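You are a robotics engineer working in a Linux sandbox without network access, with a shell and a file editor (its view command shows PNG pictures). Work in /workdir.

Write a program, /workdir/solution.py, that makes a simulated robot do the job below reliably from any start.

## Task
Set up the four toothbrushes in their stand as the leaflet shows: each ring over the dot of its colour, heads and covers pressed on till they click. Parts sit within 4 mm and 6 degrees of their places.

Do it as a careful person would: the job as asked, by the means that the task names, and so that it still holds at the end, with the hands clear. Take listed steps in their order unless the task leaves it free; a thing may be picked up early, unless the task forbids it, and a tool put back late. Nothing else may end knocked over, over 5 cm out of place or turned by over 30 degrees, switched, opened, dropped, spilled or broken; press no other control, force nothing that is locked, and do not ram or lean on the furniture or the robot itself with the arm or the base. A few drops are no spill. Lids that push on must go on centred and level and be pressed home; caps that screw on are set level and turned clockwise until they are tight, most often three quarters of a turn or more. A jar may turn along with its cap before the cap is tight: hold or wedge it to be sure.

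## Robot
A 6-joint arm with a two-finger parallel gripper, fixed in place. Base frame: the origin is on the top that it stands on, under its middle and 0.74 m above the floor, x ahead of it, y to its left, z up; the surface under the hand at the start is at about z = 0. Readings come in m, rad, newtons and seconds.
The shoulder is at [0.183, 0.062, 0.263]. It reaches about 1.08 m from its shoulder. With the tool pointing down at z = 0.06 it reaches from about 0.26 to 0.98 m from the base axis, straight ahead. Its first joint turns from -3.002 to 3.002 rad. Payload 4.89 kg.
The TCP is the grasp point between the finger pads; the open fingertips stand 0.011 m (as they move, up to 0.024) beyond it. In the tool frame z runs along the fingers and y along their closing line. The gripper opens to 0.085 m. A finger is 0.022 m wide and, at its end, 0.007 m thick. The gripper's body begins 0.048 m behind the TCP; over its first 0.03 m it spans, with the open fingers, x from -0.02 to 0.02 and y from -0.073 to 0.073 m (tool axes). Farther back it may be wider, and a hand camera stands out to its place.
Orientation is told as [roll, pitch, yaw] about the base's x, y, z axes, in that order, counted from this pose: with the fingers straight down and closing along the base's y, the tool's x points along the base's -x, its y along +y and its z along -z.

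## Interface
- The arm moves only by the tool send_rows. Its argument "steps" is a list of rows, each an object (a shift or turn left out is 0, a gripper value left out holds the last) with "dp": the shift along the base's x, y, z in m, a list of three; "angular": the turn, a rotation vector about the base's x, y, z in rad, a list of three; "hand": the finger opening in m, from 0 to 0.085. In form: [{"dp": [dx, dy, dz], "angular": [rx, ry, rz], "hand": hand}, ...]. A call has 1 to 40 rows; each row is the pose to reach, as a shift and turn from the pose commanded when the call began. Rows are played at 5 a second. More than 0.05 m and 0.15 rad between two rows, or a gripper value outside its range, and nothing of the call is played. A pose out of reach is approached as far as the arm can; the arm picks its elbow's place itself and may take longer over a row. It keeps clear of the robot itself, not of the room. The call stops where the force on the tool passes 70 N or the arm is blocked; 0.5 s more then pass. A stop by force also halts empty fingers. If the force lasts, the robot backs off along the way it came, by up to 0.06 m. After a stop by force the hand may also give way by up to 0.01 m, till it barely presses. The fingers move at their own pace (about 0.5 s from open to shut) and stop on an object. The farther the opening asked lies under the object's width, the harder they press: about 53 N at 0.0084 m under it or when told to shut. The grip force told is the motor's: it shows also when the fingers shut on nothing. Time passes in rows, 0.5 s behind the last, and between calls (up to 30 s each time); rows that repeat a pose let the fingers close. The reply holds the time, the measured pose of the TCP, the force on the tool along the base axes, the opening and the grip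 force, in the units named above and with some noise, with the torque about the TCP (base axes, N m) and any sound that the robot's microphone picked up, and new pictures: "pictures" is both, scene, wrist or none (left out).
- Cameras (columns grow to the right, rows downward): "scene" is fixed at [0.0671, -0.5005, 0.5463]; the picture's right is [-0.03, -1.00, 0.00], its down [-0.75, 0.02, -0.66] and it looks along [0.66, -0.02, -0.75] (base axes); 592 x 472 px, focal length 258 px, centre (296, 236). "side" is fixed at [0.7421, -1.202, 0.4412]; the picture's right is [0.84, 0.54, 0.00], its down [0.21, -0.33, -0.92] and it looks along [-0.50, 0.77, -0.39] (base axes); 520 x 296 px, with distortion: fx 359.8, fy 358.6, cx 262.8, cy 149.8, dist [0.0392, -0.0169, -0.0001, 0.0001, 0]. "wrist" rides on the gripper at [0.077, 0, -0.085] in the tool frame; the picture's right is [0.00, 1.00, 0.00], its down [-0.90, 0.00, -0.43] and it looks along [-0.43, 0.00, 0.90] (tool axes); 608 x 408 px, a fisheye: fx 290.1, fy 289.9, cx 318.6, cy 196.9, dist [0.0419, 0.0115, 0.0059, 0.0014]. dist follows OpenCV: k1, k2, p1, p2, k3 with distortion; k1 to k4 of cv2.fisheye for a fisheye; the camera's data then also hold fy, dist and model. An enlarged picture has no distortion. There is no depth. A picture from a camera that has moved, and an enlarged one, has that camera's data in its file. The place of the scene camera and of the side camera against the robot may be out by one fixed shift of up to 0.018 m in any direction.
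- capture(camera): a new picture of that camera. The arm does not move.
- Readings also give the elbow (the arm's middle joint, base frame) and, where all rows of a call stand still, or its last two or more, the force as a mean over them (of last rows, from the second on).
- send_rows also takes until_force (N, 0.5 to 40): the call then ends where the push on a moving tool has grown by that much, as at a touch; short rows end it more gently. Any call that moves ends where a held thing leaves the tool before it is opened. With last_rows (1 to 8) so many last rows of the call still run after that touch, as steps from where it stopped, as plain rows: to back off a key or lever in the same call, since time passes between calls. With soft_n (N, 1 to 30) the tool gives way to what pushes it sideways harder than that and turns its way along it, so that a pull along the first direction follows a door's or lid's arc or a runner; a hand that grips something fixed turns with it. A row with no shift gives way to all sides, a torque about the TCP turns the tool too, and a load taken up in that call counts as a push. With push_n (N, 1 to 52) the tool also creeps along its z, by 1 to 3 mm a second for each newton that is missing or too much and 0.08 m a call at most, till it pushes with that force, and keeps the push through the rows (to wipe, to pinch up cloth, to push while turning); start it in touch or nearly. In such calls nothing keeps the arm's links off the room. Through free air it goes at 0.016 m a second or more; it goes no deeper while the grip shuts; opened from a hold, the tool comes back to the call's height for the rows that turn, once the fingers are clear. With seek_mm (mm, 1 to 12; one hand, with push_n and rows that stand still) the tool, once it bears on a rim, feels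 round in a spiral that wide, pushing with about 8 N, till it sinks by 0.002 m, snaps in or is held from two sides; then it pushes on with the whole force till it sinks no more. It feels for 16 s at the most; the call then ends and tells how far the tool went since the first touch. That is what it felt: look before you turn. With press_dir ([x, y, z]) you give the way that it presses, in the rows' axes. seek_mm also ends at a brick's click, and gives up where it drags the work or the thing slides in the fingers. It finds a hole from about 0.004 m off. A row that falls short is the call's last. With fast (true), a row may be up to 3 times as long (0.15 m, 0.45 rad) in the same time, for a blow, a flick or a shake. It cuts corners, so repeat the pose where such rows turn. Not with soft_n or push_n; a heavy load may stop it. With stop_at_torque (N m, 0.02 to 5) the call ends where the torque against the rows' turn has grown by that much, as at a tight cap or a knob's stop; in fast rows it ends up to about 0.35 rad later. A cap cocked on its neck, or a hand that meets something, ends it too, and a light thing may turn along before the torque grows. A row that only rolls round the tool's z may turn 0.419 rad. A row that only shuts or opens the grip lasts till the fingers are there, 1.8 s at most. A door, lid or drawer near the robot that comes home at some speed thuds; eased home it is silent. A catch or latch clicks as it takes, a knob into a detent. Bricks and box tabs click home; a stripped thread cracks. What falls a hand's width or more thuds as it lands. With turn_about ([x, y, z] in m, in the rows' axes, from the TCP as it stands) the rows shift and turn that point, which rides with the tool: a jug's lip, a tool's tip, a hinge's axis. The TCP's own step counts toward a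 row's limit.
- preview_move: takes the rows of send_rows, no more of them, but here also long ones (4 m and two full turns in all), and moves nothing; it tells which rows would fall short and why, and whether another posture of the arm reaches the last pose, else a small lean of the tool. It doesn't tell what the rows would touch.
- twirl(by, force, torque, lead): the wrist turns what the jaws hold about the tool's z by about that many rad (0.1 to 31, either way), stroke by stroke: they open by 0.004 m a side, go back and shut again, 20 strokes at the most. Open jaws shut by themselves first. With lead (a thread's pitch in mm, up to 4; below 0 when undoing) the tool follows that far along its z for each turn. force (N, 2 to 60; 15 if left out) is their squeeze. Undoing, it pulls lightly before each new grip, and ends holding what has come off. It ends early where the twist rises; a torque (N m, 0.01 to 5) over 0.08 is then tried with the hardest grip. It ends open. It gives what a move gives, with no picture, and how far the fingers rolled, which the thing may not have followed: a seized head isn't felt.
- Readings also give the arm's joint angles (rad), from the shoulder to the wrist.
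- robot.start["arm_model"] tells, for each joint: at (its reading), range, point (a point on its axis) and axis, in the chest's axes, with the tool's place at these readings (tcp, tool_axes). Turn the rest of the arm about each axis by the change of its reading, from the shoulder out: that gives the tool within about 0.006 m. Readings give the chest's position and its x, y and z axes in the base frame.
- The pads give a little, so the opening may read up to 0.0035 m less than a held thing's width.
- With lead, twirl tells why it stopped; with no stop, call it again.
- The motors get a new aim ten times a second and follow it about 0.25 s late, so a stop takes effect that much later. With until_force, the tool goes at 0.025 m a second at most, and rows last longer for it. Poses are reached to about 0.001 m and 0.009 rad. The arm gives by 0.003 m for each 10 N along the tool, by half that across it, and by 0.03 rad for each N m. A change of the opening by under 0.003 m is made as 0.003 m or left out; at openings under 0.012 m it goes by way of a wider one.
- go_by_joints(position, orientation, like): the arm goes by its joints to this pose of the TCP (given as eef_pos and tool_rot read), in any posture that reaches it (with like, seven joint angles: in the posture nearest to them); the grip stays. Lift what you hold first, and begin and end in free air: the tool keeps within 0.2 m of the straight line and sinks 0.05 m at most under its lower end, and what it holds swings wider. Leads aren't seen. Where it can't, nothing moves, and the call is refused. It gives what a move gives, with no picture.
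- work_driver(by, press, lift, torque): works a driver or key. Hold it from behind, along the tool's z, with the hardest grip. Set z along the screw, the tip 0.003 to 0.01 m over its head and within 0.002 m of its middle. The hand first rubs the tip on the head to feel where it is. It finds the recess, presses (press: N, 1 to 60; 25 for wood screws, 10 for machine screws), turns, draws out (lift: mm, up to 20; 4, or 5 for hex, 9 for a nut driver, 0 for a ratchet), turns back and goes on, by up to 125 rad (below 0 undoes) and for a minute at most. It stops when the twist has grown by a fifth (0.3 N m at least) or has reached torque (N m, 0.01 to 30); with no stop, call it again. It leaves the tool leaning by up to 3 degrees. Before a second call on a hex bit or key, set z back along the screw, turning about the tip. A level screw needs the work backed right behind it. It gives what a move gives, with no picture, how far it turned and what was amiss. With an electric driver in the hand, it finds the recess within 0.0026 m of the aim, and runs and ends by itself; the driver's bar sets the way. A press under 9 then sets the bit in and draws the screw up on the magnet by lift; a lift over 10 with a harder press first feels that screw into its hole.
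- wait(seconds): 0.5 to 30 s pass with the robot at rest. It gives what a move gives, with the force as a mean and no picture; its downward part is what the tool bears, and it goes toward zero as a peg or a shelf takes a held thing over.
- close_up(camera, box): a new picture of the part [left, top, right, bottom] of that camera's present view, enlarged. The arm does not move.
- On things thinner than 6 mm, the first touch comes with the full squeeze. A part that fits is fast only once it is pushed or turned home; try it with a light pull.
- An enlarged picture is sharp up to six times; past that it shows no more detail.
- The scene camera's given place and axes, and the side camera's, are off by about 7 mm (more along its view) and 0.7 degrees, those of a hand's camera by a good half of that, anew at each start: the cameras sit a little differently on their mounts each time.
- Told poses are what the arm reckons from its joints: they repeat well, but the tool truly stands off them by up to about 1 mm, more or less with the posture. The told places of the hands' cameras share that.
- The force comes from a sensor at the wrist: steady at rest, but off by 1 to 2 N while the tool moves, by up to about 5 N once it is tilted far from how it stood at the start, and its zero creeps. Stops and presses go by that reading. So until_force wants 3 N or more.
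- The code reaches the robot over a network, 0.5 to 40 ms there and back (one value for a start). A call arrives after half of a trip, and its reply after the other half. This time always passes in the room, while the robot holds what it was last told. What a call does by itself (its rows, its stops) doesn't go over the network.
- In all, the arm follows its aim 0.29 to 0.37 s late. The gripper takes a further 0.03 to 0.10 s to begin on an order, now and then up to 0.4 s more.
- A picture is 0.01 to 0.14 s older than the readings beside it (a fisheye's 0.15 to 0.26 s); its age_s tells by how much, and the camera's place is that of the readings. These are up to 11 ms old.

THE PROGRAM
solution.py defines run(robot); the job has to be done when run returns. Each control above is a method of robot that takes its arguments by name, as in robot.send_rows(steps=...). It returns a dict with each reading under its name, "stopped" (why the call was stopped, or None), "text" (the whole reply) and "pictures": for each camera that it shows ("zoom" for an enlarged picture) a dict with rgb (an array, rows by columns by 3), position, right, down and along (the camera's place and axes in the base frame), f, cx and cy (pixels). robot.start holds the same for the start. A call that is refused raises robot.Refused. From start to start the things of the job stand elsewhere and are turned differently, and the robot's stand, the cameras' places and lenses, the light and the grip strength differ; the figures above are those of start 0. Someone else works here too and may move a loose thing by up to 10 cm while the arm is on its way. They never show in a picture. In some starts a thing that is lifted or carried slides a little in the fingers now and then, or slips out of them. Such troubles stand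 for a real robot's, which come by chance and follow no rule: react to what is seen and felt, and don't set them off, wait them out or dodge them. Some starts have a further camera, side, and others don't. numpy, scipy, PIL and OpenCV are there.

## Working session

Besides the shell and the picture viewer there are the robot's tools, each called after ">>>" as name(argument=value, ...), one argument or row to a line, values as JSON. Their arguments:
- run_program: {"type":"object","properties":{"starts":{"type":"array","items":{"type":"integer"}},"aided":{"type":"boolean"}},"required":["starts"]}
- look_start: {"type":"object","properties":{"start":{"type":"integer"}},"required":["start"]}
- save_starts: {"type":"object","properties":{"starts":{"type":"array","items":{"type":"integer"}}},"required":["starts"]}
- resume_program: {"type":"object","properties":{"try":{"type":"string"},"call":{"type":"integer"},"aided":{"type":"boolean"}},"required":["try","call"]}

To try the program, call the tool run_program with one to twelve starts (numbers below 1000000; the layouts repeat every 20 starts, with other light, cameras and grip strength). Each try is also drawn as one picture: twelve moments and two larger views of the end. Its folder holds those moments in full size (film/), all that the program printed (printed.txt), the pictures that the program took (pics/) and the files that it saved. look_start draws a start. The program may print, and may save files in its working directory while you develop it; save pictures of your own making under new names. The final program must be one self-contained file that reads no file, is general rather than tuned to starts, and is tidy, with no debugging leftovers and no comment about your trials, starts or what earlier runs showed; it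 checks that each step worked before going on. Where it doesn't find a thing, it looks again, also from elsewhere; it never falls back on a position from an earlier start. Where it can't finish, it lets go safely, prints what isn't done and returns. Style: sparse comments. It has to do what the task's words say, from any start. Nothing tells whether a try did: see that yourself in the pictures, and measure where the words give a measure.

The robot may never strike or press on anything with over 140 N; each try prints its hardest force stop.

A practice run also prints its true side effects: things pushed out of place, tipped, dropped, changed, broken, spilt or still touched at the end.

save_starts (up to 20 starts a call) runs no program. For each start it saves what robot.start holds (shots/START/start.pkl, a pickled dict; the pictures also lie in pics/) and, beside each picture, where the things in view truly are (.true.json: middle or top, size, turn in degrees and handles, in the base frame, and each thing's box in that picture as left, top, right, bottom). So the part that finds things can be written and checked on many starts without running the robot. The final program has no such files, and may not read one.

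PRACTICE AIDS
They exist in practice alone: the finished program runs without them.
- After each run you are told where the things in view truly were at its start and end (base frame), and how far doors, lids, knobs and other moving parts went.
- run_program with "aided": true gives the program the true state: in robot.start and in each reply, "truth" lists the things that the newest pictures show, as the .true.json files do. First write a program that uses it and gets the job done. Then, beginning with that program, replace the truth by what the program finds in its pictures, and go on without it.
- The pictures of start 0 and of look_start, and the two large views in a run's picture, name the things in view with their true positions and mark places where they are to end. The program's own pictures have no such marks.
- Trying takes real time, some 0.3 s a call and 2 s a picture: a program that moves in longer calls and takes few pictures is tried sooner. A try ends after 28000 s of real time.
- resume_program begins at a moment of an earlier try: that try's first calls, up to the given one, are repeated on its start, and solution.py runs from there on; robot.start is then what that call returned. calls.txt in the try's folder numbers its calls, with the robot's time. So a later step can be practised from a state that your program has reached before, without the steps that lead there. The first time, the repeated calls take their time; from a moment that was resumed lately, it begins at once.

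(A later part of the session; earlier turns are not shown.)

```bash
cd /workdir && cp solution_v10_plain.py solution.py && python3 summ.py 073 | cut -c1-200; for s in 525 5; do echo == $s; grep -n -E "= grip|> install|button|! " runs/073_start$s/trace.txt | cut -c1-150; done; awk '/> install handle/{n++} n==4' runs/073_start525/trace.txt | grep -v " fit " | cut -c1-170 | head -70
```

```text
== 073_start5

== 073_start525

== 525
77: 23   > install handle 3
81: 23       = grip [  0.   0. 110.] [-150.    0.    0.]
88: 26        button -0.1 err -0.1
103: 32        button -20.8 err 2.2
118: 36       button -23.0 err 2.0
127: 39       button -25.0 err 0.0
129: 39   > install handle 2
133: 39       = grip [  0.   0. 110.] [-150.    0.    0.]
139: 41        button -0.9 err -0.9
154: 47        button -24.8 err 0.2
169: 51       button -21.1 err 1.9
182: 55       button -25.3 err -0.3
184: 55   > install handle 1
188: 55       = grip [  0.   0. 110.] [150.   0.   0.]
194: 57        button 0.5 err 0.5
209: 63        button -24.5 err -1.5
224: 67       button -21.2 err 0.8
237: 71       button -23.6 err 0.4
239: 71   > install handle 0
243: 71       = grip [ -3.5   3.5 111.7] [-45. -12.  -0.]
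250: 74        button None 
256: 76        button None 
262: 78        button None 
269: 81        button None 
275: 83        button None 
281: 85        button None 
288: 88        button None 
303: 94        button None 
321:101       button None 
330:104       button None 
336:106       button -23.2 err -0.2
338:106   > install handle 3
== 5
77: 23   > install handle 3
81: 23       = grip [  0.   0. 110.] [-150.    0.    0.]
88: 26        button 0.1 err 0.1
103: 32        button -22.2 err 0.8
121: 39       button -22.2 err 0.8
130: 42       button -21.9 err 1.1
132: 42   > install handle 2
136: 42       = grip [  0.   0. 110.] [-150.    0.    0.]
142: 44        button -0.1 err -0.1
157: 50        button -22.0 err 1.0
173: 55       button -21.5 err 1.5
182: 58       button -22.5 err 0.5
184: 58   > install handle 1
188: 58       = grip [  0.   0. 110.] [-150.    0.    0.]
194: 60        button 0.7 err 0.7
209: 66        button -22.7 err 1.3
227: 73       button -22.1 err 0.9
236: 76       button -22.3 err 0.7
238: 76   > install handle 0
242: 76       = grip [ -1.4   1.4 111.7] [-45. -12.  -0.]
248: 78        button None 
254: 80        button None 
260: 82        button None 
267: 85        button None 
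273: 87        button None 
279: 89        button None 
286: 92        button None 
301: 98        button None 
319:105       button None 
328:108       button None 
334:110       button -21.0 err 1.0
336:110   > install handle 3
 71   > install handle 0
 71    > fit_on handle 0
 71     > pick handle
 71      > plan_grip handle
 71       = grip [ -3.5   3.5 111.7] [-45. -12.  -0.]
 72      . 22 rows [ 315.2 -651.   191.6] F [ 0.6  0.  -0.5] w 37.5  
 73      . 12 rows [ 289.4 -915.4  190.6] F [ 0.3 -0.7 -0.5] w 37.5  
 73      > confirm handle
 73       > locate handle
 74        picture 24
 74        button None 
 74        = True
 74       > locate handle 3.1366
 75        . 18 rows [ 293.  -908.7  204.6] F [ 0.4 -0.1 -0.5] w 85.2  
 76        picture 25
 76        button None 
 76        = True
 76       > locate handle 5.1364
 77        . 16 rows [ 290.6 -908.8  204.8] F [ 0.2 -0.1 -0.1] w 85.2  
 78        picture 26
 78        button None 
 78        = True
 78       > locate handle 1.1350
 79        . 26 rows [ 237.8 -721.6  203. ] F [ 0.3 -0.3 -0.6] w 85.2  
 80        . 8 rows [ 276.3 -895.   201.7] F [-0.1  0.2 -0.2] w 85.2  
 81        picture 27
 81        button None 
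 81        = True
 81       > locate handle 4.1360
 82        . 31 rows [ 294.2 -908.8  204.1] F [ 0.3 -0.2 -0.1] w 85.2  
 83        picture 28
 83        button None 
 83        = True
 83       > locate handle 2.1349
 84        . 31 rows [ 278.  -893.7  201.9] F [ 0.4 -0.3 -0.3] w 85.2  
 85        picture 29
 85        button None 
 85        = True
 85       > locate handle 6.1356
 86        . 26 rows [ 241.4 -725.5  203.7] F [-0.2 -0.3 -0.5] w 85.2  
 87        . 8 rows [ 290.6 -910.   204.9] F [ 0.5 -0.3 -0.4] w 85.2  
 88        picture 30
 88        button None 
 88        = True
 88      > grasp handle
 89       . 16 rows [ 290.  -914.4  191.6] F [ 0.7 -0.9 -0.3] w 37.2  
 90       . 17 rows [ 290.1 -914.2  115.2] F [ 0.3 -0.4 -0.1] w 37.2  
 91       . 3 rows [ 289.7 -914.3  115.6] F [ 0.3 -0.8 -0.7] w 26.7  
 91     > put handle 0
 92      . 7 rows [ 288.9 -914.4  191. ] F [ 0.1 -0.7 -1.7] w 26.7  
 92      > carry handle 0
 92       > best_turn handle
 92        = 0.0000
 93       . 12 rows [ 384.  -616.2  175.6] F [ 0.4 -0.4 -1.7] w 26.7  
 94       picture 31
 94       > see_held 
 94        button None 
 94        = 0.0014
 94       > see_target handle 0 
 94        = [ 0.1 -0.2 -0. ]
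 94       = [ 385.3 -621.3    7.7] yaw -23.0 tilt 0.0
 94      > enter handle
 95       . 3 rows [ 382.9 -616.1  149.2] F [ 0.7 -0.3 -1. ] w 26.7  
 96       . 2 rows [ 383.  -617.7  150.1] F [ 0.9 -0.2 -1.1] w 26.7  
 97       . 2 rows [ 382.2 -616.6  149.9] F [ 0.8 -0.8 -1.5] w 26.7  
 98       . 2 rows [ 383.1 -616.3  150.7] F [ 1.  -0.3 -1.7] w 26.7  
 99       . 2 rows [ 383.1 -616.6  144.2] F [ 0.5 -0.4 -1.4] w 26.7  
100       . 11 rows [ 383.  -617.   119.4] F [ 0.8 -0.4  0.1] w 26.7  stopped in row 11: the force on the tool changed by as much as was ask
100       = True
100     > face handle
```

```bash
cd /workdir && md5sum solution.py solution_v10_plain.py; for r in 067_start505 072_start525; do echo $r $(ls runs/$r/pics/*.png | wc -l); done
```

```text
afe049248fa4d654e30faa7a339fe17d  solution.py
afe049248fa4d654e30faa7a339fe17d  solution_v10_plain.py
067_start505 98
072_start525 110
```

>>> run_program(
  starts=[545,565],
)

```text
start 545: the program ran to its end; ended at 596 s after 380 calls; force stops 0; side effects: none; picture: runs/074_start545/film.png
truly, at the start (base frame, m): toothbrush stand middle [0.42, -0.538, 0.018], turned 67.0 degrees; toothbrush handle middle [0.294, -0.918, 0.078], turned 90.0 degrees; blue marker ring middle [0.448, -0.86, 0.004], turned -123.0 degrees; toothbrush handle middle [0.294, -0.858, 0.078], turned 90.0 degrees; pink marker ring middle [0.37, -0.918, 0.008], turned 90.0 degrees; toothbrush handle middle [0.294, -0.798, 0.078], turned 90.0 degrees; green marker ring middle [0.37, -0.738, 0.008], turned 90.0 degrees; toothbrush handle middle [0.294, -0.738, 0.078], turned 90.0 degrees; orange marker ring middle [0.448, -0.756, 0.004], turned -2.0 degrees; sonic brush head middle [0.374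, -0.35, 0.037], turned 90.0 degrees; travel cover middle [0.297, -0.35, 0.047], turned 90.0 degrees; sonic brush head middle [0.374, -0.29, 0.037], turned 90.0 degrees; travel cover middle [0.297, -0.29, 0.047], turned 90.0 degrees; sonic brush head middle [0.374, -0.23, 0.037], turned 90.0 degrees; travel cover middle [0.297, -0.23, 0.047], turned 90.0 degrees; sonic brush head middle [0.374, -0.17, 0.037], turned 90.0 degrees
truly, at the end (base frame, m): toothbrush stand middle [0.42, -0.538, 0.018], turned 67.0 degrees; toothbrush handle middle [0.385, -0.622, 0.082], turned 67.0 degrees; blue marker ring middle [0.386, -0.622, 0.13], turned -155.0 degrees; toothbrush handle middle [0.408, -0.566, 0.082], turned 66.0 degrees; pink marker ring middle [0.409, -0.566, 0.13], turned 65.0 degrees; toothbrush handle middle [0.431, -0.511, 0.082], turned 66.0 degrees; green marker ring middle [0.432, -0.511, 0.13], turned 98.0 degrees; toothbrush handle middle [0.455, -0.456, 0.082], turned 67.0 degrees; orange marker ring middle [0.454, -0.456, 0.13], turned -4.0 degrees; sonic brush head middle [0.455, -0.456, 0.168], turned 67.0 degrees; travel cover middle [0.455, -0.456, 0.163], turned 57.0 degrees; sonic brush head middle [0.432, -0.512, 0.168], turned 67.0 degrees; travel cover middle [0.431, -0.511, 0.163], turned 67.0 degrees; sonic brush head middle [0.409, -0.567, 0.168], turned 66.0 degrees; travel cover middle [0.408, -0.566, 0.163], turned 66.0 degrees; sonic brush head middle [0.386, -0.622, 0.168], turned 66.0 degrees

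start 565: the program ran to its end; ended at 566 s after 362 calls; force stops 0; side effects: none; picture: runs/074_start565/film.png
truly, at the start (base frame, m): toothbrush stand middle [0.42, -0.538, 0.018], turned 67.0 degrees; toothbrush handle middle [0.294, -0.918, 0.078], turned 90.0 degrees; blue marker ring middle [0.448, -0.86, 0.004], turned -123.0 degrees; toothbrush handle middle [0.294, -0.858, 0.078], turned 90.0 degrees; pink marker ring middle [0.37, -0.918, 0.008], turned 90.0 degrees; toothbrush handle middle [0.294, -0.798, 0.078], turned 90.0 degrees; green marker ring middle [0.37, -0.738, 0.008], turned 90.0 degrees; toothbrush handle middle [0.294, -0.738, 0.078], turned 90.0 degrees; orange marker ring middle [0.448, -0.756, 0.004], turned -2.0 degrees; sonic brush head middle [0.374, -0.35, 0.037], turned 90.0 degrees; travel cover middle [0.297, -0.35, 0.047], turned 90.0 degrees; sonic brush head middle [0.374, -0.29, 0.037], turned 90.0 degrees; travel cover middle [0.297, -0.29, 0.047], turned 90.0 degrees; sonic brush head middle [0.374, -0.23, 0.037], turned 90.0 degrees; travel cover middle [0.297, -0.23, 0.047], turned 90.0 degrees; sonic brush head middle [0.374, -0.17, 0.037], turned 90.0 degrees
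truly, at the end (base frame, m): toothbrush stand middle [0.42, -0.538, 0.018], turned 67.0 degrees; toothbrush handle middle [0.386, -0.622, 0.082], turned 68.0 degrees; blue marker ring middle [0.386, -0.621, 0.13], turned -147.0 degrees; toothbrush handle middle [0.409, -0.567, 0.082], turned 66.0 degrees; pink marker ring middle [0.409, -0.566, 0.13], turned -73.0 degrees; toothbrush handle middle [0.431, -0.511, 0.082], turned 66.0 degrees; green marker ring middle [0.431, -0.511, 0.13], turned 36.0 degrees; toothbrush handle middle [0.455, -0.455, 0.082], turned 65.0 degrees; orange marker ring middle [0.455, -0.455, 0.13], turned -45.0 degrees; sonic brush head middle [0.456, -0.456, 0.168], turned 67.0 degrees; travel cover middle [0.455, -0.455, 0.163], turned 51.0 degrees; sonic brush head middle [0.432, -0.511, 0.168], turned 67.0 degrees; travel cover middle [0.431, -0.511, 0.163], turned 67.0 degrees; sonic brush head middle [0.409, -0.567, 0.168], turned 66.0 degrees; travel cover middle [0.409, -0.567, 0.163], turned 67.0 degrees; sonic brush head middle [0.386, -0.622, 0.168], turned 67.0 degrees
```

```bash
cd /workdir && grep -c capture runs/074_start*/calls.txt; cat runs/074_start*/printed.txt | wc -c; md5sum solution.py runs/074_start545/solution.py; python3 - <<'E'
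import glob,cv2,numpy as np
cv2.imwrite('v/b.png',np.hstack([cv2.imread(sorted(glob.glob(d+'/pics/*wrist.png'))[-1]) for d in sorted(glob.glob('runs/074_start*'))]))
E
```

```text
runs/074_start545/calls.txt:4
runs/074_start565/calls.txt:4
0
afe049248fa4d654e30faa7a339fe17d  solution.py
afe049248fa4d654e30faa7a339fe17d  runs/074_start545/solution.py
```

View /workdir/v/b.png

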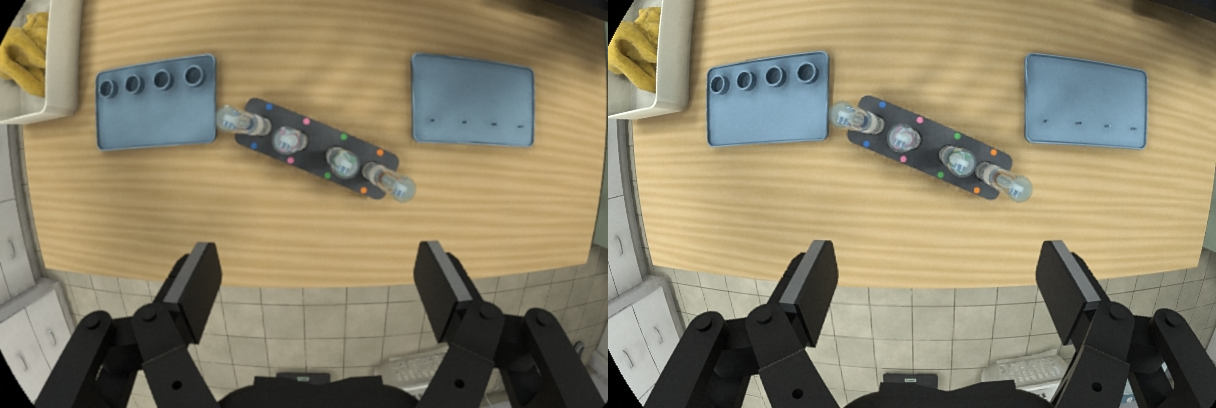

